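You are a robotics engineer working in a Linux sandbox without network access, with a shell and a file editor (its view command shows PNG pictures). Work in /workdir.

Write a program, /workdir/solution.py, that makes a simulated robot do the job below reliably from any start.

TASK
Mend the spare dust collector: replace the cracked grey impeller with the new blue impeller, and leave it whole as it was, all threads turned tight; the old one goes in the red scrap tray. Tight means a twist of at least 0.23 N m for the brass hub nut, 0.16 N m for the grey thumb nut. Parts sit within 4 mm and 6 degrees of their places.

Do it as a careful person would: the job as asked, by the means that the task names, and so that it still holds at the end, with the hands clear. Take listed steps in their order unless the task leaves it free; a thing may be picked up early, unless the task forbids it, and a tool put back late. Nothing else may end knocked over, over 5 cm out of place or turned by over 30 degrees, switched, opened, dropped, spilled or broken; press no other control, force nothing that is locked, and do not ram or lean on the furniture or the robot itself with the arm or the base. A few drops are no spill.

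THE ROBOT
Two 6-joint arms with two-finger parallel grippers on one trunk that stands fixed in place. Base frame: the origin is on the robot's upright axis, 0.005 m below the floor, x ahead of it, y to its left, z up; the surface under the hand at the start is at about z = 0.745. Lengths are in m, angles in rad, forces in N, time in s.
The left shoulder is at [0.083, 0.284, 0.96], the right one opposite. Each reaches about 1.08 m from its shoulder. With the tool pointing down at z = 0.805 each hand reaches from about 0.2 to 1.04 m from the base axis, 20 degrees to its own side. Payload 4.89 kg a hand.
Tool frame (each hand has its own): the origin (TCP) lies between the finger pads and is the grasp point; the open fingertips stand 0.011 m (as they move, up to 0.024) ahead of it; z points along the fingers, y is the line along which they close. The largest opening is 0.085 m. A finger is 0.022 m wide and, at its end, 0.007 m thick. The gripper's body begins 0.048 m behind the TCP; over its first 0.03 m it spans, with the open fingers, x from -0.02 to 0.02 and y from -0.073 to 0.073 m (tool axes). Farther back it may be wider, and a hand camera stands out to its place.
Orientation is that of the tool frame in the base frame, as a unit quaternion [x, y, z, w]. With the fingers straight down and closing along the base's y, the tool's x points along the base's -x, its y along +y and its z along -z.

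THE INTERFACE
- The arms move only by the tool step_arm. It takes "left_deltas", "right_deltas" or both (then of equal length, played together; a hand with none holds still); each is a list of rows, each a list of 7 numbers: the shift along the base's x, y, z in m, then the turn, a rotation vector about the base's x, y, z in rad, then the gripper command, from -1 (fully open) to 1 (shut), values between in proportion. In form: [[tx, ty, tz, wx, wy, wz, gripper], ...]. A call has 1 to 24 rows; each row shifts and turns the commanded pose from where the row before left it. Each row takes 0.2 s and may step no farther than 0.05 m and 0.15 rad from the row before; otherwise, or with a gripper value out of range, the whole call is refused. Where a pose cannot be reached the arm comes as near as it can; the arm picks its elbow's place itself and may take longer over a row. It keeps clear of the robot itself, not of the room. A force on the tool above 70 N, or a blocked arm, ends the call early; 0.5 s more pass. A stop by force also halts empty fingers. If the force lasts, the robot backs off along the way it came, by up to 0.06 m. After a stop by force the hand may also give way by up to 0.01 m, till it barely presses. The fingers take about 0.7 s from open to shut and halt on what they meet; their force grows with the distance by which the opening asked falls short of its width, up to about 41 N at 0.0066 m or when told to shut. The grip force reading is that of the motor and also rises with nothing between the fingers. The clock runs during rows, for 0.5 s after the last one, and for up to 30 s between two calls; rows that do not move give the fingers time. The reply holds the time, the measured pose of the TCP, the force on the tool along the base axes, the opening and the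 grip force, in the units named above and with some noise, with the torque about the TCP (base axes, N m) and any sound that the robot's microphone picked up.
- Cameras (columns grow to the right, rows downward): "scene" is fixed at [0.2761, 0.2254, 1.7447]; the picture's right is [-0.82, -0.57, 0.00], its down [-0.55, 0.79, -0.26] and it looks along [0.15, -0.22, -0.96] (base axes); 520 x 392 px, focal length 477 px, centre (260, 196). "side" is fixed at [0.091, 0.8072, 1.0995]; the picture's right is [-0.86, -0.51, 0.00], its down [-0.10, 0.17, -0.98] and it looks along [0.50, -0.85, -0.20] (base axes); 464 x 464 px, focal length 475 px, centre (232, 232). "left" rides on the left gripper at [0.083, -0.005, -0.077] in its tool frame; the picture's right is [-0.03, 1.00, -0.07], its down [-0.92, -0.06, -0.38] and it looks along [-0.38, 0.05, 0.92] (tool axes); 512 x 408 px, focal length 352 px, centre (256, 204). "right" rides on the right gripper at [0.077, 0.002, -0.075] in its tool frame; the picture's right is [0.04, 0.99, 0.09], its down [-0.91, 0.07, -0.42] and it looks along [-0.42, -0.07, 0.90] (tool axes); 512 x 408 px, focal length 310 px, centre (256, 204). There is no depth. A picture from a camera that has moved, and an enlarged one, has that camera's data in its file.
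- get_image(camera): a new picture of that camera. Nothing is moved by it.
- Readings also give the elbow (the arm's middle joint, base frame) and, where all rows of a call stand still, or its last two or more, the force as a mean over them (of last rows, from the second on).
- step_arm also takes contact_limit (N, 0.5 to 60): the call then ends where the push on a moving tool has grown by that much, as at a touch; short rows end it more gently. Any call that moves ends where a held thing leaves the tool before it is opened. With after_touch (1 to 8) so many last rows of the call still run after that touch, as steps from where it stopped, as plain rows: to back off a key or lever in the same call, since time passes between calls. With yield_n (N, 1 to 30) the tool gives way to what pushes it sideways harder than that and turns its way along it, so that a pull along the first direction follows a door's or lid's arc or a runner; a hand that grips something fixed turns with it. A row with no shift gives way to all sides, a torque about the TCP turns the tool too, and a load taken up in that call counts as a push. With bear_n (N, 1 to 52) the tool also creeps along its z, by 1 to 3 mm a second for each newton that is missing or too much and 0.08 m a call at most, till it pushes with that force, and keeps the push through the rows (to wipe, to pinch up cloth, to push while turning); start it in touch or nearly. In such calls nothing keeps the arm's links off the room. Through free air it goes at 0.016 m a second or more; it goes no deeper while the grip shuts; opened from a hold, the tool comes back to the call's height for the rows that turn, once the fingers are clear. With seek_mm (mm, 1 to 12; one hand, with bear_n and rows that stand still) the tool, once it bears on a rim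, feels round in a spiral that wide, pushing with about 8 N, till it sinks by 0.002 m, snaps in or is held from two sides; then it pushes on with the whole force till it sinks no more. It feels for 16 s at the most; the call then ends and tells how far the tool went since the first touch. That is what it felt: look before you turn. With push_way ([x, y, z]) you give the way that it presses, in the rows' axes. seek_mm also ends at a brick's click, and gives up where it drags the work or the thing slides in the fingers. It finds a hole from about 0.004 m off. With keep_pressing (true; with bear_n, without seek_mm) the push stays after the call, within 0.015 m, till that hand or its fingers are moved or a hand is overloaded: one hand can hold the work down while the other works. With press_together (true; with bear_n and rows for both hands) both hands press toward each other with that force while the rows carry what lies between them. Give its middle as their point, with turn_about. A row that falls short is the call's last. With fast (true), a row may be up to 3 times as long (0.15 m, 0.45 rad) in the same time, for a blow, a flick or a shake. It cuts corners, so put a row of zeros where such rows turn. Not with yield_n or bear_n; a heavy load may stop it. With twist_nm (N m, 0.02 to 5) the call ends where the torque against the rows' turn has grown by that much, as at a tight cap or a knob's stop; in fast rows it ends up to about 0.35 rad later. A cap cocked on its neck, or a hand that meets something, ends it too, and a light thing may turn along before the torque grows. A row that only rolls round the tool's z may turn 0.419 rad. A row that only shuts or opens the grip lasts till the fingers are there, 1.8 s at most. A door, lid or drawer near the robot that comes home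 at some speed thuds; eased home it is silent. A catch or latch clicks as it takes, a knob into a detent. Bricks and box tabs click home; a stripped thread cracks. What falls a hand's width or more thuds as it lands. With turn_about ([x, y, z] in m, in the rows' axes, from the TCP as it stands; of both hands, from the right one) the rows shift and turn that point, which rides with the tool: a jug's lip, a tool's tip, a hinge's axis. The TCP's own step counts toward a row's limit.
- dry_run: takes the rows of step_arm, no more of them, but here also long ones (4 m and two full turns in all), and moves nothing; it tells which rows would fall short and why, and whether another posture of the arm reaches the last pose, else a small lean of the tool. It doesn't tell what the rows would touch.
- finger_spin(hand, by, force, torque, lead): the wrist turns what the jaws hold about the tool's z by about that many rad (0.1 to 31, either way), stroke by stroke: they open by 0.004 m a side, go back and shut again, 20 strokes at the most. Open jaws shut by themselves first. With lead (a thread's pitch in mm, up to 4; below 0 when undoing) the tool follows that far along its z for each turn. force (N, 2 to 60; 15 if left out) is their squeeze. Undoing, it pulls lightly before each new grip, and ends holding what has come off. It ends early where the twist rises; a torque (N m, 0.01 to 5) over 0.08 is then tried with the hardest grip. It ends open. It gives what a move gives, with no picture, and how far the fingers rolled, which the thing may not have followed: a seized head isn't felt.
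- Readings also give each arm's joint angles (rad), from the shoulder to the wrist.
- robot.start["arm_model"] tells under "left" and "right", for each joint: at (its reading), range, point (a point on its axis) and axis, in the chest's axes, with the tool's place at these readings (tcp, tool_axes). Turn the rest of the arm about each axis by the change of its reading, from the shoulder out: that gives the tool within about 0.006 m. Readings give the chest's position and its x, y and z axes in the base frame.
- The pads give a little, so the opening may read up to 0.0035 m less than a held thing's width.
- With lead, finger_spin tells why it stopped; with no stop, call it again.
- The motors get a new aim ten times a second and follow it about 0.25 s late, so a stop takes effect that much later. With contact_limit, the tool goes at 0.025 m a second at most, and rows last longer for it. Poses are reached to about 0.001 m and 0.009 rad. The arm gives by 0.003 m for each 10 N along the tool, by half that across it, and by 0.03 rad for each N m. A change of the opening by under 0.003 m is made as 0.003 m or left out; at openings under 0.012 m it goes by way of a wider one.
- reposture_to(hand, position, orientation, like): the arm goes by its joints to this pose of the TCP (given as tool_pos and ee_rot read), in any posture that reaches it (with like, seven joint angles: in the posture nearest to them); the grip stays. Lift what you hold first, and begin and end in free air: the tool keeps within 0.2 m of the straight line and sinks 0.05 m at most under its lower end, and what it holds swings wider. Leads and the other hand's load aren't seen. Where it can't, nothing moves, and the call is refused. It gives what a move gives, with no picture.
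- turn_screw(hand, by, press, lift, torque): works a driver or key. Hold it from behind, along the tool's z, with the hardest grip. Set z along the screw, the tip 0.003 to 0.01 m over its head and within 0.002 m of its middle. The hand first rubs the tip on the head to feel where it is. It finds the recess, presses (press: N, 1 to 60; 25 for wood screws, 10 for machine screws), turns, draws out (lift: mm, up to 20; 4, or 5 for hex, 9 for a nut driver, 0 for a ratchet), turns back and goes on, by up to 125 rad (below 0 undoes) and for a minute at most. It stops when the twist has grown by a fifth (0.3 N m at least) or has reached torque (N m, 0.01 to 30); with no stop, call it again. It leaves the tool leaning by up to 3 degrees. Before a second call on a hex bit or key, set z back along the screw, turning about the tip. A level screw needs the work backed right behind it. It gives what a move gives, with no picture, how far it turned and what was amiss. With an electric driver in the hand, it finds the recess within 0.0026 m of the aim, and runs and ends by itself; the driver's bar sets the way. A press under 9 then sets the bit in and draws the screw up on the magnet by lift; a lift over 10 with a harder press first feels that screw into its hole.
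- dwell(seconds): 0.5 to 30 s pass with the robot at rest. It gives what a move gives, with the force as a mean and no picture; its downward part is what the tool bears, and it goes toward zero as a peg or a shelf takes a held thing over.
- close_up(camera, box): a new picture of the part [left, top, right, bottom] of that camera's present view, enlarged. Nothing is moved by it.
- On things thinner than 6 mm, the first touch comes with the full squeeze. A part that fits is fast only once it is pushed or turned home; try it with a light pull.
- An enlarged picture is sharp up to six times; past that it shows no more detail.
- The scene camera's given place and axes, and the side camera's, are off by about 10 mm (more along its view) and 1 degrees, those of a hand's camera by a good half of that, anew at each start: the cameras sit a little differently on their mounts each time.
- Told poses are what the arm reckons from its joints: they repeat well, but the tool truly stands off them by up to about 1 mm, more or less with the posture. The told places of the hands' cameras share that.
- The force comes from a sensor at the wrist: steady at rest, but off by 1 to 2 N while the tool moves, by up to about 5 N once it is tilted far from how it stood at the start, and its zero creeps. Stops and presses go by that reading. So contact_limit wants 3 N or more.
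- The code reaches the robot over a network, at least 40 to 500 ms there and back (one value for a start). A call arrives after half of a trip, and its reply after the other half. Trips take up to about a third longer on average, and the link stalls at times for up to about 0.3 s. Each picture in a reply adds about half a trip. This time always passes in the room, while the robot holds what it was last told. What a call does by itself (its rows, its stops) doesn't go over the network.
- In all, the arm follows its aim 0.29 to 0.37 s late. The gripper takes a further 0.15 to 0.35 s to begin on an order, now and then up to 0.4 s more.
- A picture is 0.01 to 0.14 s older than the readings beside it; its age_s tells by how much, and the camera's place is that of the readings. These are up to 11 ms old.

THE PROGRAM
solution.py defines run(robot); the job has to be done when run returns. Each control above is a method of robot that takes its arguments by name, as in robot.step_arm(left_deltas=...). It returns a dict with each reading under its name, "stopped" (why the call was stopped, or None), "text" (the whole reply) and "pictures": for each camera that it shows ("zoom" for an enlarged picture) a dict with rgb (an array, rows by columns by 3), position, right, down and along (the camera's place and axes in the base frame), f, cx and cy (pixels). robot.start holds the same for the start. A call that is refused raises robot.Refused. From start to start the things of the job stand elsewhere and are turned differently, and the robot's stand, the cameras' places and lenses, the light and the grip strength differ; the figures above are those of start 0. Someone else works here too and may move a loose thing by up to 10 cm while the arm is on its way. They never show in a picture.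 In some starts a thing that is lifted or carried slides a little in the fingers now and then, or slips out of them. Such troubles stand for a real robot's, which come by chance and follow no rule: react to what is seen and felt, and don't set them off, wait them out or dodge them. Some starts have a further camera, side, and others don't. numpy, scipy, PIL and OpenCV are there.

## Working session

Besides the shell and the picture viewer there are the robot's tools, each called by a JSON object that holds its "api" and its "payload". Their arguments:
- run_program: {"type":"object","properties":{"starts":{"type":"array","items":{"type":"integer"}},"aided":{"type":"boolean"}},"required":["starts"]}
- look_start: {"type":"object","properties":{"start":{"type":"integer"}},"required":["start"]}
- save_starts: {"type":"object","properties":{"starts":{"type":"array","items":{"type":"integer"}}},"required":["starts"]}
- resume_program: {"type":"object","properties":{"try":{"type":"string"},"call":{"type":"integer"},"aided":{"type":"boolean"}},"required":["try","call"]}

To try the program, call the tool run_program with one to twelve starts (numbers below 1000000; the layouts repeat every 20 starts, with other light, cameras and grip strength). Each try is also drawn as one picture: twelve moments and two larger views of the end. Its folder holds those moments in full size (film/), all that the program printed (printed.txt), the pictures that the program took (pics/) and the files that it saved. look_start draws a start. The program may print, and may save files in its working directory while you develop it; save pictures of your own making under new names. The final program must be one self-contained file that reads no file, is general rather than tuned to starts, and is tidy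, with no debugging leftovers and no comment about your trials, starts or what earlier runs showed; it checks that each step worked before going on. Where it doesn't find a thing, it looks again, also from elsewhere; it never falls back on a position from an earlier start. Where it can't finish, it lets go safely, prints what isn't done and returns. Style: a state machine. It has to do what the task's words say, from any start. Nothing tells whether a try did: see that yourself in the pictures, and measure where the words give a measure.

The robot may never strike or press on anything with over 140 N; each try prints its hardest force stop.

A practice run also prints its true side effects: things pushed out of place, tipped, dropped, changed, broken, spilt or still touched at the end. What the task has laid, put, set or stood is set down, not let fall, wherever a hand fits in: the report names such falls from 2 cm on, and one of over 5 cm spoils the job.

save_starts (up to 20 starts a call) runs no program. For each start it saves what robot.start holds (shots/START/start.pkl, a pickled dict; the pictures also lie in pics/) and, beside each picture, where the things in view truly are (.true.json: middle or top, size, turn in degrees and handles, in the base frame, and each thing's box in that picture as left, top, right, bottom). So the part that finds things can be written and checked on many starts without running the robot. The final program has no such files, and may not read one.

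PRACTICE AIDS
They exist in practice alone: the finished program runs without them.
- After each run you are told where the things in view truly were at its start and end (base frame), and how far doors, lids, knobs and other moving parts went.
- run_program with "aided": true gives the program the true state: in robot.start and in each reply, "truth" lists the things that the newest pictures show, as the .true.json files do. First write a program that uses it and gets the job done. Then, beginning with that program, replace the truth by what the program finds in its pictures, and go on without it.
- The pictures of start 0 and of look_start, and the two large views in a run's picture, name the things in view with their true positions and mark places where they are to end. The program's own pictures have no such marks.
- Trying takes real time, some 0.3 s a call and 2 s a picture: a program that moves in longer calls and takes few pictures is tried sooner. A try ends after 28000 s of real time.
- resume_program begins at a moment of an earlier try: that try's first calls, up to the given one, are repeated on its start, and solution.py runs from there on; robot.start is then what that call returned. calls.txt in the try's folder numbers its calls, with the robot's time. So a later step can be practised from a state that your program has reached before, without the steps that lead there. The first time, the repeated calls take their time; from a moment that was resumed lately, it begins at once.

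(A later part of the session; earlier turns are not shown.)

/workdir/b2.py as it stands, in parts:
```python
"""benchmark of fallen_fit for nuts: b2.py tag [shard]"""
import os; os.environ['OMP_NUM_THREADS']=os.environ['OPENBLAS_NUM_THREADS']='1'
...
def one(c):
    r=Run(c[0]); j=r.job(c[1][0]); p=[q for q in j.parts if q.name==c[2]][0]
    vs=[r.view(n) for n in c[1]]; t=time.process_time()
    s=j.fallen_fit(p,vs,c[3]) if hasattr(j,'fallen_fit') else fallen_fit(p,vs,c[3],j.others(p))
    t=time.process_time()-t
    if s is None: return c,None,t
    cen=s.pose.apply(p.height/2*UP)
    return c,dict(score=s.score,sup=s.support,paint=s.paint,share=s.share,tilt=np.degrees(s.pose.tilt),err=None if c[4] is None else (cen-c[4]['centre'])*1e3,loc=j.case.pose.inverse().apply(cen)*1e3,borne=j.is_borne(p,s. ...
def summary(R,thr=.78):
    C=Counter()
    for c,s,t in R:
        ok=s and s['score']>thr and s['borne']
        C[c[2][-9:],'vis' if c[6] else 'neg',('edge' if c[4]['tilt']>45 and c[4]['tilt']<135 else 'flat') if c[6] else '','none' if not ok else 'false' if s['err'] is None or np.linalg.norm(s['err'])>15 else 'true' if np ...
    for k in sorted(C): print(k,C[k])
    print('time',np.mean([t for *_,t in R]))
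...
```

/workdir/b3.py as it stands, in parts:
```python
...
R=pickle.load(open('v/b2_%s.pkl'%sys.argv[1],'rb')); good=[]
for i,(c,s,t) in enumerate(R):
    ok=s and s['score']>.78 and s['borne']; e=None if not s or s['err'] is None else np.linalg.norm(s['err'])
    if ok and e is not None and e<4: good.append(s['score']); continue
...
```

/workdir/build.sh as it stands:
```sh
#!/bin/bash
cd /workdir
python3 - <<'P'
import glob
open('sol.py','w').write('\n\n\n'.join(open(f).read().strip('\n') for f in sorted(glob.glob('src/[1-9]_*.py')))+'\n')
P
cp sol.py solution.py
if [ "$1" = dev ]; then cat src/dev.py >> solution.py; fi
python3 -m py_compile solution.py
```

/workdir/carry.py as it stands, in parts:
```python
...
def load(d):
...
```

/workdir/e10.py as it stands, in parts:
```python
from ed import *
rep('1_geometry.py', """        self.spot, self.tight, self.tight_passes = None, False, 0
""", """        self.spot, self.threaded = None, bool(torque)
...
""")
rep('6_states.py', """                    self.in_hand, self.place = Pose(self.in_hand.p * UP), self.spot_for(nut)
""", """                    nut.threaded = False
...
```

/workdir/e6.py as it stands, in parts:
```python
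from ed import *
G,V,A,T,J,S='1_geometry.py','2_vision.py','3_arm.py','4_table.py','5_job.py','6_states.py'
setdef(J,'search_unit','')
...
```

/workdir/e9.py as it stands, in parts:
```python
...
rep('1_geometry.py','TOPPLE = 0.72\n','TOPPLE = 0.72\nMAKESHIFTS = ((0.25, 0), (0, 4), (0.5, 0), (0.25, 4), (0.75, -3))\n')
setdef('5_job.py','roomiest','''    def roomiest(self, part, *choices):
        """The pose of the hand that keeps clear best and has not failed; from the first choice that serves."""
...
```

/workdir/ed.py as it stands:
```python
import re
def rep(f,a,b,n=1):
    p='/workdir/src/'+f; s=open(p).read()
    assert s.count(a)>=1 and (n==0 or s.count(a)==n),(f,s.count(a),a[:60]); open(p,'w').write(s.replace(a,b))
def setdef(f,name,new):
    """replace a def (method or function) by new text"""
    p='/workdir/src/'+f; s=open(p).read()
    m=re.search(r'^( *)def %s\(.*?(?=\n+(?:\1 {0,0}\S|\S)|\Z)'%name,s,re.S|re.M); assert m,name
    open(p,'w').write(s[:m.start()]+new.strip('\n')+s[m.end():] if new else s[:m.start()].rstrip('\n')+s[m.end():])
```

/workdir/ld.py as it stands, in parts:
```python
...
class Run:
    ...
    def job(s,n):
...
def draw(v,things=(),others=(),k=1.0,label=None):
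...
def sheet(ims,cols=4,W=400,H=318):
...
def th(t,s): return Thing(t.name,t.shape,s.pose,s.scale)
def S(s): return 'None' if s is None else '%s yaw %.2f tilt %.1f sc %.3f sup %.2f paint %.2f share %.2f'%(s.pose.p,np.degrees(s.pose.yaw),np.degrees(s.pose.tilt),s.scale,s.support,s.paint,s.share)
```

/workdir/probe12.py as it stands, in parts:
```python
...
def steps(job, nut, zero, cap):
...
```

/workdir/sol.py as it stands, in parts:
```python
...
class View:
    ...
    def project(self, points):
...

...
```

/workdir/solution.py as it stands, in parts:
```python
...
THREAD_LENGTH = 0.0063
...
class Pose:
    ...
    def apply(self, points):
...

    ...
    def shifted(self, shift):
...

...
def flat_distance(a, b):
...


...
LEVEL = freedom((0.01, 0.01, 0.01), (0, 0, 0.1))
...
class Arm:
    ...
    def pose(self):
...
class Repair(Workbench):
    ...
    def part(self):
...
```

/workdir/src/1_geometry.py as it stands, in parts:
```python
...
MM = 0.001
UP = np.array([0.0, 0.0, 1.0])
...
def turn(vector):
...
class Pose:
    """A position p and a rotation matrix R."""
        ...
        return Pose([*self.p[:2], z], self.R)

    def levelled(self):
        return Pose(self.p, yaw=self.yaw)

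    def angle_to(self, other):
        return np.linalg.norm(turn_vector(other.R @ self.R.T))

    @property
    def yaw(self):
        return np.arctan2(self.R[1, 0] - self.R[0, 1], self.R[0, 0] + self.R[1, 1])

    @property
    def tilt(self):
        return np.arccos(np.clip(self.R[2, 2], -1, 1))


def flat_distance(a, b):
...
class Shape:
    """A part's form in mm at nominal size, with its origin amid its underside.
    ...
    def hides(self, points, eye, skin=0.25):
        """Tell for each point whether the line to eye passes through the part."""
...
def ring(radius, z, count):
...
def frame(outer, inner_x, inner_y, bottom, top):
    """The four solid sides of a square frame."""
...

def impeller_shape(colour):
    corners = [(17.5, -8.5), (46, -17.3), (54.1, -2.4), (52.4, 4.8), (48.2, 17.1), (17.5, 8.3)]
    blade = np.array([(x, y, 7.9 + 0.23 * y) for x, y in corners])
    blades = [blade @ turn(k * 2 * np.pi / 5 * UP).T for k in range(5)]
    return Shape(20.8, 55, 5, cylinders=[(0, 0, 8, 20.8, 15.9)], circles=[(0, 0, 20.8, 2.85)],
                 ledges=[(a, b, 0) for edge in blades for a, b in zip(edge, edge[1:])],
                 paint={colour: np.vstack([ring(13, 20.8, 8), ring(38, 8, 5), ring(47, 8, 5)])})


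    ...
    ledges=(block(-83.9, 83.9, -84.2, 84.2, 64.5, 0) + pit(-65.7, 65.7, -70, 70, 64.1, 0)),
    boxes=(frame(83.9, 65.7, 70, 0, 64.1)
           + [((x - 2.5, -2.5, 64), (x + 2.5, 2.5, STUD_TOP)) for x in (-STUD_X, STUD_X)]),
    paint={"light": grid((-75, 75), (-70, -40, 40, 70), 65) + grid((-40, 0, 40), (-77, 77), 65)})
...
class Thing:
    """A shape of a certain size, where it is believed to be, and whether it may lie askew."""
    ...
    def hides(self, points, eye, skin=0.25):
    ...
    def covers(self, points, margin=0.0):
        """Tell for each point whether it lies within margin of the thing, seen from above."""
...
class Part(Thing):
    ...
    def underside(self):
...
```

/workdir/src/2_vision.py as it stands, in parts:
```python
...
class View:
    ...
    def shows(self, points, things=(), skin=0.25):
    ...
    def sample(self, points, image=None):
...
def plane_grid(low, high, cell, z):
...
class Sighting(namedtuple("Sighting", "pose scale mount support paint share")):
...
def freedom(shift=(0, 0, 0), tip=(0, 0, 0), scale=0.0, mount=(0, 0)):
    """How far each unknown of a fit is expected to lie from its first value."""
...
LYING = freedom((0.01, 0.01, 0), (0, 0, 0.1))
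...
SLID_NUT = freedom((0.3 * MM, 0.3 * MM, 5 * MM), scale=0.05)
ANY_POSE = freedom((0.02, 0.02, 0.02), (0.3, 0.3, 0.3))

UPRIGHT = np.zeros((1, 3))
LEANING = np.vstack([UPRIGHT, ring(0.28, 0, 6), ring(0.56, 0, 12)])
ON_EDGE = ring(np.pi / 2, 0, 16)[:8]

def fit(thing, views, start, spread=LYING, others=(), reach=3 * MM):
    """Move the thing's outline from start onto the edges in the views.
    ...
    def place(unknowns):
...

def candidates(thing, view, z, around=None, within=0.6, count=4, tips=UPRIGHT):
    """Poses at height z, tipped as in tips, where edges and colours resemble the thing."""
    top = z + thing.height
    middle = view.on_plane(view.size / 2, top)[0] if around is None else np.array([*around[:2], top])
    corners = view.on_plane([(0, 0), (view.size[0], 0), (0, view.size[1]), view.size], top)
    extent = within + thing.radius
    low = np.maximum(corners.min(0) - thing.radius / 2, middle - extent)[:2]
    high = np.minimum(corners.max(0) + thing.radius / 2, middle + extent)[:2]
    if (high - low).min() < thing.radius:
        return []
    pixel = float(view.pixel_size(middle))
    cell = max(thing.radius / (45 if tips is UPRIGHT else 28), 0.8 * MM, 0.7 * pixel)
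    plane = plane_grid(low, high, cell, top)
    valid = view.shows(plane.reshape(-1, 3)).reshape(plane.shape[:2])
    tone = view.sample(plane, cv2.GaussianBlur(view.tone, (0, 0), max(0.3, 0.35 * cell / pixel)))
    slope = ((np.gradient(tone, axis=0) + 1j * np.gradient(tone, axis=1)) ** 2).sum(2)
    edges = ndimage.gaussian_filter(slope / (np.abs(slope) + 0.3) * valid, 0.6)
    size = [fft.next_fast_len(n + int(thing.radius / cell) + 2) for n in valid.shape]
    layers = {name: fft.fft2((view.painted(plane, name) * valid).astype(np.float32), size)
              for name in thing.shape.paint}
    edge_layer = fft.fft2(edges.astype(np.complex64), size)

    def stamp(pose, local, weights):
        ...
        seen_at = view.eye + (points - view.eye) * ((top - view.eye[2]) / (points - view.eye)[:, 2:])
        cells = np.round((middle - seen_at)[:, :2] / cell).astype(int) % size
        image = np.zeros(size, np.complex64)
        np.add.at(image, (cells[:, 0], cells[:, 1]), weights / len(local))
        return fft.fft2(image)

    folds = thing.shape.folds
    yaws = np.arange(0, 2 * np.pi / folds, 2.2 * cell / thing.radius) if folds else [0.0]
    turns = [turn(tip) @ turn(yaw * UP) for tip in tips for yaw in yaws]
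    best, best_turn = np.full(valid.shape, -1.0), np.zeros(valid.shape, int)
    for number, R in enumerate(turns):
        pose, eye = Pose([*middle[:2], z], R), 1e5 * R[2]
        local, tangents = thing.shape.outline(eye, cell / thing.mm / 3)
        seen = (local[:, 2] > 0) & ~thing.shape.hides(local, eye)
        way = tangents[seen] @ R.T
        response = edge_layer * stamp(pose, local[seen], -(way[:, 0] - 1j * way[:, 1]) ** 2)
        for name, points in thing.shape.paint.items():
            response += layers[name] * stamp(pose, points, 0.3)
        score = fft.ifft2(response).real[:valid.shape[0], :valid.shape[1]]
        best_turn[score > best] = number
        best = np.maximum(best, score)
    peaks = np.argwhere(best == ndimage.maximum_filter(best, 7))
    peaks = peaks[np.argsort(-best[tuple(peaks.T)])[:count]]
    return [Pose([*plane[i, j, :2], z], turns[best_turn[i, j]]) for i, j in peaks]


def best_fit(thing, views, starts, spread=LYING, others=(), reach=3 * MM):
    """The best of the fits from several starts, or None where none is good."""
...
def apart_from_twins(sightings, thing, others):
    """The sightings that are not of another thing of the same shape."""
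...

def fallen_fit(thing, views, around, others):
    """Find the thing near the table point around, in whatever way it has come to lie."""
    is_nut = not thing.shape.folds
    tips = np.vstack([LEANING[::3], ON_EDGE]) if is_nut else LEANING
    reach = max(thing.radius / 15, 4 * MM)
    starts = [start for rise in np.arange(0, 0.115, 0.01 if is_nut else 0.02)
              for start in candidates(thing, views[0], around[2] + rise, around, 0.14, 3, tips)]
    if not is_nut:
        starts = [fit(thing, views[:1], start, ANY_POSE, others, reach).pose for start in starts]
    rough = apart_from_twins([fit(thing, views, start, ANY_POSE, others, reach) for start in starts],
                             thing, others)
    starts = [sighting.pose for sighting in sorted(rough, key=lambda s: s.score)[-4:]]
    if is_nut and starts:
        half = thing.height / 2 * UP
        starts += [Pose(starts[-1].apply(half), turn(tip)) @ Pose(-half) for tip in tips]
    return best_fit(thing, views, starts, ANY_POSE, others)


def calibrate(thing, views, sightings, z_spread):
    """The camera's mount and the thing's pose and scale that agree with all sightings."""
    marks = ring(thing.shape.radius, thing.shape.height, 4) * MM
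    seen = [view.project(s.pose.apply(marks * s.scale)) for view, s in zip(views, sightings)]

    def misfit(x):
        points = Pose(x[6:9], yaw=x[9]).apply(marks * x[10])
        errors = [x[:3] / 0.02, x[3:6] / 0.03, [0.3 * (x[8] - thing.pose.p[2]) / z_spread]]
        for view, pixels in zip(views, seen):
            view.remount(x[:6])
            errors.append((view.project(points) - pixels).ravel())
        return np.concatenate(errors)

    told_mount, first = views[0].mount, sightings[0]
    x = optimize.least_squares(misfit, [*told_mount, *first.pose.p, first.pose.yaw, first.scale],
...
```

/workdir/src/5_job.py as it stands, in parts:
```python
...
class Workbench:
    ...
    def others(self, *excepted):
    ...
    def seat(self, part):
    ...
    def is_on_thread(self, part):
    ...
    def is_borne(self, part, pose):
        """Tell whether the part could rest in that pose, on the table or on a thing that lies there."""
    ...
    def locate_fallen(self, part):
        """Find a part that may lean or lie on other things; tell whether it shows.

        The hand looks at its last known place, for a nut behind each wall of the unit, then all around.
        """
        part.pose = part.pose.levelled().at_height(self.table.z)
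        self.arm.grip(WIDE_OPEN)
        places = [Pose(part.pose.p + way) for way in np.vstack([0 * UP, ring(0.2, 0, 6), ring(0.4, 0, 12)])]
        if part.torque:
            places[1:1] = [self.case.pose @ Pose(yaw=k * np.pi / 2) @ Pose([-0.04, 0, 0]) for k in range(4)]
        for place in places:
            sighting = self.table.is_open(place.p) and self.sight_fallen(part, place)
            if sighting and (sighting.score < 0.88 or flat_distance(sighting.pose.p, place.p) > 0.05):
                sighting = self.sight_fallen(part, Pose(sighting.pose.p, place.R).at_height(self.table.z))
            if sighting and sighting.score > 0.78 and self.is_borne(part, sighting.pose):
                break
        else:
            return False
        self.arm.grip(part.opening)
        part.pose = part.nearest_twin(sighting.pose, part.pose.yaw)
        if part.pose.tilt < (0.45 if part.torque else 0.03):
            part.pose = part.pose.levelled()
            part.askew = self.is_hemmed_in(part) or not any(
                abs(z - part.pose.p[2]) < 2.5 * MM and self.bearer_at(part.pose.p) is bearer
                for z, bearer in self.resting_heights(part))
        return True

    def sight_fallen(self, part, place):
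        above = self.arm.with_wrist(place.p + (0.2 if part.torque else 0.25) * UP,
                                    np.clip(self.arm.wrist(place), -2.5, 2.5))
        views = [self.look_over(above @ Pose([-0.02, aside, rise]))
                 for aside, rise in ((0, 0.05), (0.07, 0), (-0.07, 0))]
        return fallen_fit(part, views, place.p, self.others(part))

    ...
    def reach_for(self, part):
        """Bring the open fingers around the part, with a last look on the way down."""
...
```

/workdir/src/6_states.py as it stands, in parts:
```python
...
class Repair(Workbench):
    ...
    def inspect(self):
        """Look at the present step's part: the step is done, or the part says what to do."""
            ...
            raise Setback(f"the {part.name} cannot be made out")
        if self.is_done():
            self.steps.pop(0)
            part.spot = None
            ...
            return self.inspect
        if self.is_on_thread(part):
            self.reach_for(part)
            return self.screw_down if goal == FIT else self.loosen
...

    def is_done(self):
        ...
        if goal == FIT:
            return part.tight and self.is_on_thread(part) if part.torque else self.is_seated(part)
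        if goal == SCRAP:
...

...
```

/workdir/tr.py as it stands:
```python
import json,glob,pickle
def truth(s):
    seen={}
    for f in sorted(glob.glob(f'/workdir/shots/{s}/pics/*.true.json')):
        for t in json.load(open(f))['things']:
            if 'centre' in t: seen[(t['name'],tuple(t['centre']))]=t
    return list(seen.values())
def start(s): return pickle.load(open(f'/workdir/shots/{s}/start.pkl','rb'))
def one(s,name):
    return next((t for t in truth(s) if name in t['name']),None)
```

```bash
cd /workdir && cp -r src v/src_e10 && cat > e11.py <<'E'
from ed import *
rep('1_geometry.py', """    boxes=(frame(83.9, 65.7, 70, 0, 64.1)
""", """    boxes=(frame(83.9, 65.7, 70, 0, 64.1) + [((-66, -70, 0), (66, 70, 11))]
""")
rep('1_geometry.py', """    @property
    def full_height(self):
        return max([self.shape.height, *(high[2] for _, high in self.shape.boxes)]) * self.mm
""", """    @property
    def levels(self):
        \"\"\"The heights of its upper faces over its underside.\"\"\"
        return np.unique([self.shape.height, *(high[2] for _, high in self.shape.boxes)]) * self.mm

    @property
    def full_height(self):
        return self.levels[-1]
""")
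rep('2_vision.py', "ON_EDGE = ring(np.pi / 2, 0, 16)[:8]", "ON_EDGE = ring(np.pi / 2, 0, 24)[:12]")
rep('2_vision.py', """ANY_POSE = freedom(""", """ROLLING = freedom((0, 0.01, 0.01), (0.3, 0, 0))
ANY_POSE = freedom(""")
rep('2_vision.py', '''def candidates(thing, view, z, around=None, within=0.6, count=4, tips=UPRIGHT):
    """Poses at height z, tipped as in tips, where edges and colours resemble the thing."""''', '''def candidates(thing, view, z, around=None, within=0.6, count=4, tips=UPRIGHT, allows=None):
    """Poses at height z, tipped as in tips, where edges and colours resemble the thing."""''')
rep('2_vision.py', '''    tone = view.sample(plane, cv2.Gau''', '''    allowed = allows(plane.reshape(-1, 3)).reshape(valid.shape) if allows else np.True_
    if not allowed.any():
        return []
    tone = view.sample(plane, cv2.Gau''')
rep('2_vision.py', "np.argwhere(best == ndimage.maximum_filter(best, 7))", "np.argwhere(allowed & (best == ndimage.maximum_filter(best, 7)))")
setdef('2_vision.py', 'fallen_fit', '''
def fallen_fit(thing, views, around, others):
    """Find the thing near the table point around, however it leans."""
    reach = max(thing.radius / 15, 4 * MM)
    starts = [fit(thing, views[:1], start, ANY_POSE, others, reach).pose for rise in np.arange(0, 0.11, 0.02)
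              for start in candidates(thing, views[0], around[2] + rise, around, 0.14, 3, LEANING)]
    rough = sorted((fit(thing, views, start, ANY_POSE, others, reach) for start in starts),
                   key=lambda s: s.score)
    return best_fit(thing, views, [sighting.pose for sighting in rough[-4:]], ANY_POSE, others)


def fallen_nut_fit(nut, views, around, others):
    """Find a nut near the table point around, flat or on edge, on the table or on another thing."""
    def covered(points, z):
        points = points * (1, 1, 0) + z * UP
        return np.any([thing.hides(points, around + 100 * UP) for thing in near], 0) | (z < around[2])

    def allows(points):
        return covered(points, level - MM) & ~covered(points, level + MM) & view.shows(points, near)

    near = [thing for thing in others if thing.covers(around, 0.2)]
    found = []
    for level in {around[2], *(thing.pose.p[2] + rise for thing in near for rise in thing.levels)}:
        for view in views:
            for start in candidates(nut, view, level, around, 0.14, 2, UPRIGHT, allows):
                found.append(fit(nut, views, start, LYING, near, 4 * MM))
            for start in candidates(nut, view, level + nut.radius, around, 0.14, 2, ON_EDGE, allows):
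                x, y, _ = start.R[:, 2]
                start = Pose(start.p, yaw=np.arctan2(y, x)) @ Pose(R=turn([0, np.pi / 2, 0]))
                found.append(fit(nut, views, start, ROLLING, near, 4 * MM))
    return max(apart_from_twins([s for s in found if s.good], nut, near), key=lambda s: s.score, default=None)
''')
rep('5_job.py', "        return fallen_fit(part, views, place.p, self.others(part))", "        return (fallen_nut_fit if part.torque else fallen_fit)(part, views, place.p, self.others(part))")
E
python3 e11.py && ./build.sh && cp v/solution_018.py solution.py && sed -i "s/s=j.fallen_fit(p,vs,c\[3\]) if hasattr(j,'fallen_fit') else fallen_fit(/s=fallen_nut_fit(/" b2.py && timeout 3000 python3 b2.py a && python3 b3.py a | grep -v 'neg sc 0.9.* err None'
```

```text
197
Still running in the background as job /tmp/bash_jobs.1000/90adff2d11c2 (pid 12130).
```

```bash
cd /workdir && cat /tmp/bash_jobs.1000/90adff2d11c2/stdout /tmp/bash_jobs.1000/90adff2d11c2/stderr | tail; top -bn1 | head -12; cat > b6.py <<'E'
from b2 import *
import cProfile,pstats
pr=cProfile.Profile(); pr.enable(); o=one(sel[int(sys.argv[1])]); pr.disable(); print(o[1:])
pstats.Stats(pr).sort_stats('cumtime').print_stats(14)
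E
timeout 400 python3 b6.py 57 | cut -c1-200
```

```text
197
top - 18:44:08 up 14:13,  0 users,  load average: 2.02, 2.04, 2.00
Tasks: 92 total, 3 running, 89 sleep, 0 d-sleep, 0 stopped, 0 zombie
%Cpu(s): 90.5 us,  9.5 sy,  0.0 ni,  0.0 id,  0.0 wa,  0.0 hi,  0.0 si,  0.0 st 
MiB Mem :   3983.7 total,   3050.4 free,    633.0 used,    593.7 buff/cache     
MiB Swap:      0.0 total,      0.0 free,      0.0 used.   3350.8 avail Mem 

  PID USER      PR  NI    VIRT    RES    SHR S  %CPU  %MEM     TIME+ COMMAND
12144 agent     20   0  467548 121000  22020 R 100.0   3.0  30:05.19 python3.13
12143 agent     20   0  471072 124364  22016 R  97.1   3.0  30:01.13 python3.13
    1 root      10 -10   66488  14384   9976 S   0.0   0.4   4:19.75 process_a+
    2 root      20   0       0      0      0 S   0.0   0.0   0:00.01 kthreadd
    3 root      20   0       0      0      0 S   0.0   0.0   0:00.00 pool_work+
({'score': np.float64(0.900523560209424), 'sup': np.float64(0.900523560209424), 'paint': 1.0, 'share': np.float64(1.0), 'tilt': np.float64(89.99999999999999), 'err': array([ 0.2315, -0.3513,  0.1851])
         1057253 function calls (1057043 primitive calls) in 182.112 seconds

   Ordered by: cumulative time
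   List reduced from 401 to 14 due to restriction <14>

   ncalls  tottime  percall  cumtime  percall filename:lineno(function)
        1    0.000    0.000  182.112  182.112 /workdir/b2.py:12(one)
        1    0.027    0.027  181.972  181.972 /workdir/solution_dev:747(fallen_nut_fit)
       84    0.251    0.003  179.810    2.141 /workdir/solution_dev:665(candidates)
     8208    2.334    0.000  175.622    0.021 /workdir/solution_dev:327(hides)
     8412   48.268    0.006  167.316    0.020 /workdir/solution_dev:152(hides)
       84    0.104    0.001  164.889    1.963 /workdir/solution_dev:753(allows)
    89744  116.205    0.001  116.205    0.001 {method 'reduce' of 'numpy.ufunc' objects}
      168    0.762    0.005  102.095    0.608 /workdir/solution_dev:749(covered)
      984    0.056    0.000   76.280    0.078 /workdir/solution_dev:485(shows)
    32698    0.138    0.000   56.077    0.002 {method 'max' of 'numpy.ndarray' objects}
    32774    0.096    0.000   55.547    0.002 {method 'min' of 'numpy.ndarray' objects}
    21299    5.825    0.000    5.830    0.000 /workdir/solution_dev:67(apply)
```

```bash
cd /workdir && kill -- -$(cat /tmp/bash_jobs.1000/90adff2d11c2/pid); cat > e12.py <<'E'
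from ed import *
rep('2_vision.py', ", tips=UPRIGHT, allows=None):", ", tips=UPRIGHT):")
rep('2_vision.py', '''    allowed = allows(plane.reshape(-1, 3)).reshape(valid.shape) if allows else np.True_
    if not allowed.any():
        return []
''', '')
rep('2_vision.py', "np.argwhere(allowed & (best == ndimage.maximum_filter(best, 7)))", "np.argwhere(best == ndimage.maximum_filter(best, 7))")
setdef('2_vision.py', 'fallen_nut_fit', '''
def fallen_nut_fit(nut, views, around, others):
    """Find a nut near the table point around, flat or on edge, on the table or on another thing."""
    near = [thing for thing in others if thing.covers(around, 0.2)]

    def is_covered(points, z):
        points = points * (1, 1, 0) + z * UP
        return np.any([points[:, 2] < around[2], *(thing.hides(points, around + 100 * UP) for thing in near)], 0)

    def is_surface(points, z):
        return is_covered(points, z - MM) & ~is_covered(points, z + MM)

    region = plane_grid(around - 0.14, around + 0.14, 6 * MM, 0).reshape(-1, 3)
    levels = [z for z in {around[2], *(thing.pose.p[2] + rise for thing in near for rise in thing.levels)}
              if is_surface(region, z).sum() > 8]
    found = []
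    for z, view, (rise, tips, spread) in itertools.product(
            levels, views, [(0, UPRIGHT, LYING), (nut.radius, ON_EDGE, ROLLING)]):
        starts = candidates(nut, view, z + rise, around, 0.14, 400, tips)
        middles = np.reshape([start.apply(nut.height / 2 * UP) for start in starts], (-1, 3))
        for k in np.flatnonzero(is_surface(middles, z) & view.shows(middles, near))[:3]:
            found.append(fit(nut, views, starts[k], spread, near, 4 * MM))
    return max(apart_from_twins([s for s in found if s.good], nut, near), key=lambda s: s.score, default=None)
''')
rep('2_vision.py', '''UPRIGHT = np.zeros((1, 3))
LEANING = np.vstack([UPRIGHT, ring(0.28, 0, 6), ring(0.56, 0, 12)])
ON_EDGE = ring(np.pi / 2, 0, 24)[:12]''', '''UPRIGHT = [np.eye(3)]
LEANING = [*UPRIGHT, *turn(ring(0.28, 0, 6)), *turn(ring(0.56, 0, 12))]
ON_EDGE = [turn(k * np.pi / 12 * UP) @ turn([0, np.pi / 2, 0]) for k in range(12)]''')
rep('2_vision.py', "turns = [turn(tip) @ turn(yaw * UP)", "turns = [tip @ turn(yaw * UP)")
E
python3 e12.py && ./build.sh && cp v/solution_018.py solution.py && timeout 400 python3 b6.py 57 | cut -c1-150 | head -16
```

```text
({'score': np.float64(0.8963730569948186), 'sup': np.float64(0.8963730569948186), 'paint': 1.0, 'share': np.float64(1.0), 'tilt': np.float64(89.999999
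         1320244 function calls (1320074 primitive calls) in 8.305 seconds

   Ordered by: cumulative time
   List reduced from 408 to 14 due to restriction <14>

   ncalls  tottime  percall  cumtime  percall filename:lineno(function)
        1    0.000    0.000    8.305    8.305 /workdir/b2.py:12(one)
        1    0.034    0.034    8.194    8.194 /workdir/solution_dev:744(fallen_nut_fit)
     9936    0.070    0.000    4.677    0.000 /workdir/solution_dev:327(hides)
     1212    0.019    0.000    4.437    0.004 /workdir/solution_dev:485(shows)
       18    0.209    0.012    4.435    0.246 /workdir/solution_dev:665(candidates)
    10053    1.473    0.000    4.411    0.000 /workdir/solution_dev:152(hides)
       49    0.099    0.002    3.255    0.066 /workdir/solution_dev:595(fit)
   109230    2.834    0.000    2.834    0.000 {method 'reduce' of 'numpy.ufunc' objects}
      343    0.004    0.000    2.703    0.008 /workdir/solution_dev:613(match)
```

```bash
cd /workdir && timeout 3000 python3 b2.py a && python3 b3.py a | grep -v 'neg sc 0.9.* err None'
```

```text
197
Still running in the background as job /tmp/bash_jobs.1000/0154c7f87bde (pid 12768).
```

```bash
cat /tmp/bash_jobs.1000/0154c7f87bde/stdout /tmp/bash_jobs.1000/0154c7f87bde/stderr
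```

```text
197
('hub nut', 'neg', '', 'false') 3
('hub nut', 'neg', '', 'none') 9
('hub nut', 'vis', 'edge', 'none') 11
('hub nut', 'vis', 'edge', 'true') 4
('hub nut', 'vis', 'flat', 'none') 14
('hub nut', 'vis', 'flat', 'true') 42
('thumb nut', 'neg', '', 'false') 12
('thumb nut', 'neg', '', 'none') 16
('thumb nut', 'neg', '', 'true') 3
('thumb nut', 'vis', 'edge', 'false') 1
('thumb nut', 'vis', 'edge', 'none') 4
('thumb nut', 'vis', 'edge', 'true') 5
('thumb nut', 'vis', 'flat', 'false') 2
('thumb nut', 'vis', 'flat', 'none') 6
('thumb nut', 'vis', 'flat', 'true') 65
time 7.2485621968172556
1 015 105 124 thumb tilt0 sc 0.60(0.60 0.95 0.98) t90 loc [36, -26, 111] err 116 
2 015 105 160 thumb tilt0 sc 0.60(0.60 1.00 1.00) t0 loc [42, 10, 106] err 120 
6 017 126 304 hub tilt0 sc 0.61(0.61 0.80 1.00) t0 loc [1, 1, 50] err [2, 0, -4] 
7 017 126 346 hub tilt0 sc 0.64(0.64 0.82 1.00) t0 loc [2, 1, 50] err [2, -1, -4] 
23 017 130 141 thumb tilt0 sc 0.72(0.72 1.00 1.00) t0 loc [5, 49, 102] err [-1, 0, 1] 
28 017 132 416 hub tilt180 sc 0.74(0.79 0.68 1.00) t0 loc [24, -48, 17] err [0, 0, 0] 
41 017 136 130 thumb tilt0 sc 0.77(0.77 0.98 1.00) t0 loc [10, -46, 126] err [-1, 0, 0] 
43 017 136 149 thumb neg sc 0.78(0.78 1.00 1.00) t90 loc [-41, 37, 112] err 98 
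59 020 152 133 thumb tilt0 sc 0.91(0.91 1.00 0.99) t90 loc [-38, 12, 106] err 169 
73 020 153 389 hub tilt0 None
75 020 153 546 hub tilt0 None
82 020 154 612 hub tilt0 None
84 020 154 763 hub tilt0 None
91 020 156 719 hub tilt90 None
92 020 156 728 hub tilt90 None
100 020 157 635 hub tilt31 sc 0.61(0.61 0.91 1.00) t90 loc [-168, -126, 12] err [2, 4, -4] 
101 020 157 660 hub tilt31 None
109 020 158 443 hub tilt0 None
119 020 160 774 hub tilt0 None
121 020 160 932 hub tilt0 None
125 020 161 286 thumb tilt90 sc 0.91(0.91 1.00 0.99) t90 loc [-49, 62, 109] err 118 
127 021 162 221 thumb neg sc 0.85(0.85 1.00 1.00) t90 loc [139, 48, 11] err None 
132 021 163 463 hub tilt90 sc 0.74(0.74 0.96 0.98) t90 loc [179, 325, 15] err [1, -1, 0] 
133 021 163 472 hub tilt90 sc 0.75(0.75 0.83 0.86) t90 loc [177, 329, 15] err [5, -2, 0] 
136 021 164 229 thumb tilt90 sc 0.65(0.65 1.00 1.00) t90 loc [118, 173, 12] err 108 
137 021 164 239 thumb neg sc 0.97(0.97 1.00 0.40) t90 loc [-56, -88, 12] err 220 
143 021 165 520 hub tilt90 sc 0.56(0.56 0.78 0.95) t90 loc [108, -23, 12] err [1, -1, 0] 
144 021 165 529 hub tilt90 sc 0.70(0.70 0.95 1.00) t90 loc [107, -24, 12] err [0, 0, 0] 
148 021 166 370 hub tilt0 None
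149 021 166 381 hub tilt0 None
161 021 168 177 thumb tilt0 sc 0.95(0.95 1.00 1.00) t90 loc [47, 30, 110] err 152 
164 021 168 512 hub tilt90 sc 0.72(0.72 0.94 0.82) t90 loc [468, -74, 16] err [0, 0, 1] 
168 021 168 708 hub tilt90 sc 0.65(0.65 0.77 1.00) t90 loc [464, -65, 16] err [0, 0, 1] 
169 021 168 717 hub tilt90 sc 0.76(0.76 0.76 1.00) t90 loc [464, -65, 16] err [0, 0, 1] 
174 021 169 173 thumb tilt90 sc 0.61(0.61 1.00 0.99) t90 loc [-41, -22, 109] err 183 
175 021 170 134 thumb tilt90 sc 0.66(0.66 1.00 1.00) t90 loc [-231, 40, 11] err 147 
177 021 170 173 thumb tilt90 sc 0.76(0.76 0.82 1.00) t90 loc [-156, 145, 11] err 191 
181 021 171 149 thumb tilt0 sc 0.62(0.62 0.97 1.00) t90 loc [37, 53, 112] err 126 
185 021 171 308 thumb tilt0 sc 0.72(0.72 0.89 1.00) t90 loc [223, 4, 12] err 116 
191 021 172 382 hub neg sc 0.88(0.88 0.98 1.00) t0 loc [-102, 51, 6] err None 
194 021 173 403 hub tilt90 sc 0.57(0.73 0.53 0.99) t90 loc [53, 55, 24] err [0, -1, 0] 
195 021 173 413 hub tilt90 None
[0.78 0.82 0.84 0.88 0.94]
```

```bash
cd /workdir && cat > b7.py <<'E'
from ld import *
R=pickle.load(open('v/b2_base.pkl','rb')); ims=[]
for i in map(int,sys.argv[1:]):
    c=R[i][0]; r=Run(c[0]); j=r.job(c[1][0]); p=[q for q in j.parts if q.name==c[2]][0]; vs=[r.view(n) for n in c[1]]
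    s=max((fit(p,vs,Pose(c[4]['centre'],T)@Pose(-p.height/2*UP),ROLLING,j.others(p),2*MM) for T in ON_EDGE),key=lambda s:s.score); print(i,S(s))
    for v in vs:
        u=v.project(np.array(c[4]['centre'])); im=draw(v,[th(p,s)],j.others(p),k=5); ims.append(cv2.getRectSubPix(im,(250,250),tuple(map(float,u*5))))
sheet(ims,6,250,250)
E
python3 b7.py 91 194 57 168 143 175
```

```text
91 [0.4844 0.0279 0.761 ] yaw 84.01 tilt 90.0 sc 1.058 sup 0.66 paint 0.66 share 0.93
194 [0.6129 0.0323 0.771 ] yaw 55.09 tilt 90.0 sc 1.055 sup 0.74 paint 0.54 share 0.99
57 [0.3873 0.4452 0.756 ] yaw 81.00 tilt 90.0 sc 1.065 sup 0.90 paint 1.00 share 1.00
168 [ 0.4284 -0.3197  0.754 ] yaw 111.77 tilt 90.0 sc 1.046 sup 0.71 paint 0.76 share 0.96
143 [0.4608 0.0082 0.743 ] yaw 106.65 tilt 90.0 sc 1.053 sup 0.67 paint 0.80 share 0.88
175 [0.5729 0.3101 0.761 ] yaw 20.63 tilt 90.0 sc 1.017 sup 0.68 paint 0.87 share 1.00
```

View /workdir/v/m.png

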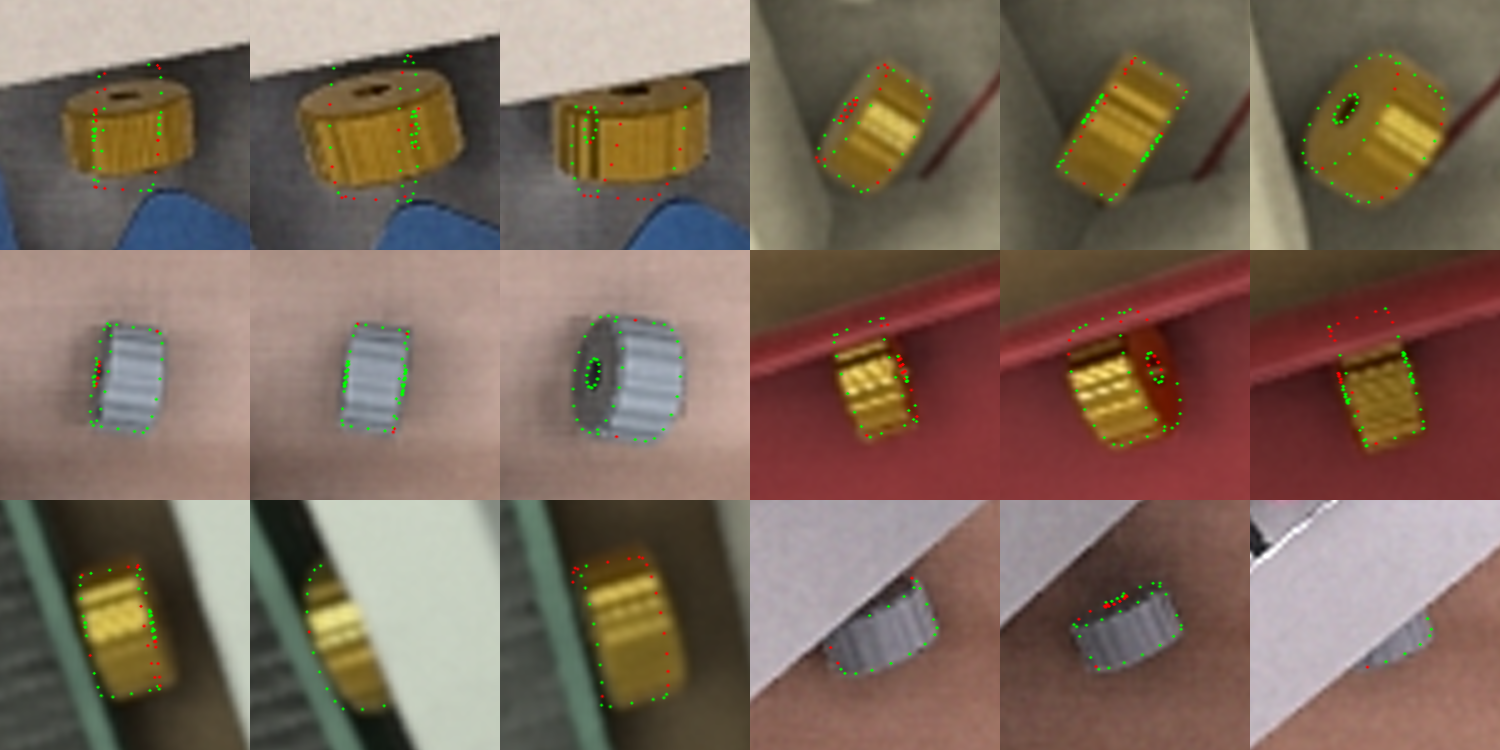

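```bash
cd /workdir && cat > e13.py <<'E'
from ed import *
rep('1_geometry.py', '''def impeller_shape(colour):''', '''def rim_shape(nut):
    """What shows of a nut that stands on edge."""
    return Shape(nut.height, nut.radius, 0, cylinders=[(0, 0, 0.3, nut.height - 0.3, 11)],
                 paint={colour: ring(9, nut.height / 2, 24) * (1.2, 1.2, 1) for colour in nut.paint})


def impeller_shape(colour):'''.replace("ring(9, nut.height / 2, 24) * (1.2, 1.2, 1)", "ring(10.8, nut.height / 2, 24)"))
setdef('2_vision.py', 'fallen_nut_fit', '''
def fallen_nut_fit(nut, views, around, others):
    """Find a nut near the table point around: flat on any surface, or on edge on a low one."""
    near = [thing for thing in others if thing.covers(around, 0.2)]

    def is_covered(points, z):
        points = points * (1, 1, 0) + z * UP
        return np.any([points[:, 2] < around[2], *(thing.hides(points, around + 100 * UP) for thing in near)], 0)

    def is_surface(points, z):
        return is_covered(points, z - MM) & ~is_covered(points, z + MM)

    def sightings(model, z, rise, tips, spread):
        for view in views:
            starts = candidates(model, view, z + rise, around, 0.14, 400, tips)
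            middles = np.reshape([start.apply(nut.height / 2 * UP) for start in starts], (-1, 3))
            for k in np.flatnonzero(is_surface(middles, z) & view.shows(middles, near))[:3]:
                sighting = fit(model, views, starts[k], spread, near, 4 * MM)
                if sighting.good and not is_covered(sighting.pose.apply(core), z + nut.radius).any():
                    yield sighting

    core = nut.mm * np.vstack([ring(8, 3, 8), ring(8, 9, 8)])
    standing = Thing(nut.name, rim_shape(nut.shape), scale=nut.scale)
    region = plane_grid(around - 0.14, around + 0.14, 6 * MM, 0).reshape(-1, 3)
    found = []
    for z in {around[2], *(thing.pose.p[2] + rise for thing in near for rise in thing.levels)}:
        if is_surface(region, z).sum() > 8:
            found += sightings(nut, z, 0, UPRIGHT, LYING)
            if z < around[2] + 0.015:
                found += sightings(standing, z, nut.radius, ON_EDGE, ROLLING)
    return max(apart_from_twins(found, nut, near), key=lambda s: s.score - 0.05 * s.pose.tilt, default=None)
''')
E
python3 e13.py && ./build.sh && cp v/solution_018.py solution.py && sed -i "s/ok=s and s\['score'\]>.78/ok=s and s['score']>(.55 if 'hub' in c[2] else .75)/" b3.py && sed -i "s/ok=s and s\['score'\]>thr/ok=s and s['score']>(.55 if 'hub' in c[2] else .75)/" b2.py && (timeout 3000 python3 b2.py b && python3 b3.py b | grep -v 'neg sc 0.9.* err None') > v/b.txt 2>&1; cat v/b.txt
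```

```text
197
('hub nut', 'neg', '', 'false') 3
('hub nut', 'neg', '', 'none') 9
('hub nut', 'vis', 'edge', 'none') 2
('hub nut', 'vis', 'edge', 'true') 13
('hub nut', 'vis', 'flat', 'none') 10
('hub nut', 'vis', 'flat', 'rough') 3
('hub nut', 'vis', 'flat', 'true') 43
('thumb nut', 'neg', '', 'false') 10
('thumb nut', 'neg', '', 'none') 18
('thumb nut', 'neg', '', 'true') 3
('thumb nut', 'vis', 'edge', 'none') 4
('thumb nut', 'vis', 'edge', 'true') 6
('thumb nut', 'vis', 'flat', 'none') 6
('thumb nut', 'vis', 'flat', 'true') 67
time 4.674061033776649
1 015 105 124 thumb tilt0 sc 0.58(0.58 1.00 1.00) t0 loc [42, 11, 106] err 120 
2 015 105 160 thumb tilt0 sc 0.60(0.60 1.00 1.00) t0 loc [42, 10, 106] err 120 
6 017 126 304 hub tilt0 sc 0.61(0.61 0.80 1.00) t0 loc [1, 1, 50] err [2, 0, -4] 
7 017 126 346 hub tilt0 sc 0.64(0.64 0.82 1.00) t0 loc [2, 1, 50] err [2, -1, -4] 
23 017 130 141 thumb tilt0 sc 0.72(0.72 1.00 1.00) t0 loc [5, 49, 102] err [-1, 0, 1] 
59 020 152 133 thumb tilt0 sc 0.66(0.66 0.96 1.00) t0 loc [107, 244, 6] err 148 
73 020 153 389 hub tilt0 None
75 020 153 546 hub tilt0 None
82 020 154 612 hub tilt0 None
84 020 154 763 hub tilt0 None
100 020 157 635 hub tilt31 sc 0.60(0.60 0.97 1.00) t90 loc [-167, -129, 12] err [0, 2, -4] 
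101 020 157 660 hub tilt31 None
109 020 158 443 hub tilt0 None
119 020 160 774 hub tilt0 None
121 020 160 932 hub tilt0 None
136 021 164 229 thumb tilt90 None
148 021 166 370 hub tilt0 None
149 021 166 381 hub tilt0 None
165 021 168 521 hub tilt90 None
174 021 169 173 thumb tilt90 None
175 021 170 134 thumb tilt90 sc 0.60(0.60 0.94 1.00) t0 loc [-220, 49, 6] err 143 
177 021 170 173 thumb tilt90 sc 0.67(0.67 1.00 1.00) t0 loc [-123, 169, 6] err 209 
181 021 171 149 thumb tilt0 sc 0.56(0.56 0.88 1.00) t0 loc [221, 4, 6] err 123 
185 021 171 308 thumb tilt0 sc 0.57(0.57 1.00 1.00) t0 loc [-51, 28, 107] err 191 
191 021 172 382 hub neg sc 0.88(0.88 0.98 1.00) t0 loc [-102, 51, 6] err None 
195 021 173 413 hub tilt90 None
[0.71 0.79 0.83 0.88 0.94]
```

```bash
cd /workdir && cat > e14.py <<'E'
from ed import *
rep('5_job.py', "        return (fallen_nut_fit if part.torque else fallen_fit)(part, views, place.p, self.others(part))", """        if not part.torque:
            return fallen_fit(part, views, place.p, self.others(part))
        on_stud = fit(part, views, self.seat(part).shifted(THREAD_LENGTH / 2 * UP), LEVEL, self.others(part))
        return on_stud if on_stud.sure else fallen_nut_fit(part, views, place.p, self.others(part))""")
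rep('5_job.py', "            if sighting and sighting.score > 0.78 and self.is_borne(part, sighting.pose):", "            if sighting and (sighting.score > 0.78 or part is self.hub_nut) and self.is_borne(part, sighting.pose):")
rep('6_states.py', """        if self.is_done():
            self.steps.pop(0)""", """        part.threaded = self.is_on_thread(part)
        if self.is_done():
            self.steps.pop(0)""")
rep('6_states.py', """        if self.is_on_thread(part):
            self.reach_for(part)""", """        if part.threaded:
            self.reach_for(part)""")
rep('6_states.py', "return part.tight and self.is_on_thread(part) if", "return part.tight and part.threaded if")
E
python3 e14.py && ./build.sh && cp v/solution_018.py solution.py && cat > b8.py <<'E'
from b2 import *
import random; random.seed(1)
neg=[c+(False,) for c in cases if 'hub' in c[2] and (c[4] is None or flat_distance(c[4]['centre'],c[3])>.2)]
byrun={}
for c in neg: byrun.setdefault(c[0],[]).append(c)
neg=[c for v in byrun.values() for c in random.sample(v,min(len(v),14))]
def stud(c):
    r=Run(c[0]); j=r.job(c[1][0]); p=[q for q in j.parts if q.name==c[2]][0]; vs=[r.view(n) for n in c[1]]
    s=fit(p,vs,j.seat(p).shifted(THREAD_LENGTH/2*UP),LEVEL,j.others(p))
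    return round(s.score,2), c[4] is not None and flat_distance(c[4]['centre'],j.seat(p).p)<.005
P=mp.Pool(2)
o=P.map(stud,sel,4); print('on',sorted(float(s) for s,t in o if t)); print('off',sorted(float(s) for s,t in o if not t)[-12:])
for c,s,t in P.map(one,neg,4):
    if s: print(c[0],c[1][0],'%.2f'%s['score'],round(s['tilt']),s['loc'].round(),s['err'])
print(len(neg))
E
timeout 570 python3 b8.py
```

```text
on [0.91, 0.92, 0.96, 0.97]
off [0.32, 0.34, 0.35, 0.36, 0.36, 0.37, 0.4, 0.41, 0.42, 0.44, 0.46, 0.53]
020_start150 1735 0.71 90 [ 17. -60.  23.] None
020_start150 1196 0.58 90 [-114. -265.   11.] None
020_start150 1105 0.58 90 [-112. -125.   11.] None
021_start167 1614 0.89 90 [ 57. -37.  24.] None
021_start167 1239 0.88 90 [ 57. -37.  24.] None
021_start167 834 0.87 90 [ 57. -37.  24.] None
021_start167 1356 0.57 0 [ 54. -39.  18.] None
021_start167 1277 0.93 90 [ 57. -37.  24.] None
021_start172 1731 0.70 90 [-19. -56.  22.] None
021_start172 1120 0.77 90 [-19. -57.  22.] None
021_start172 1941 0.61 90 [-19. -56.  22.] None
021_start172 1690 0.74 90 [-19. -57.  22.] None
021_start172 1540 0.79 90 [-19. -56.  22.] None
021_start172 1701 0.82 90 [-19. -57.  22.] None
021_start172 1510 0.72 90 [-19. -57.  22.] None
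021_start172 382 0.88 0 [-102.   51.    6.] None
155
```

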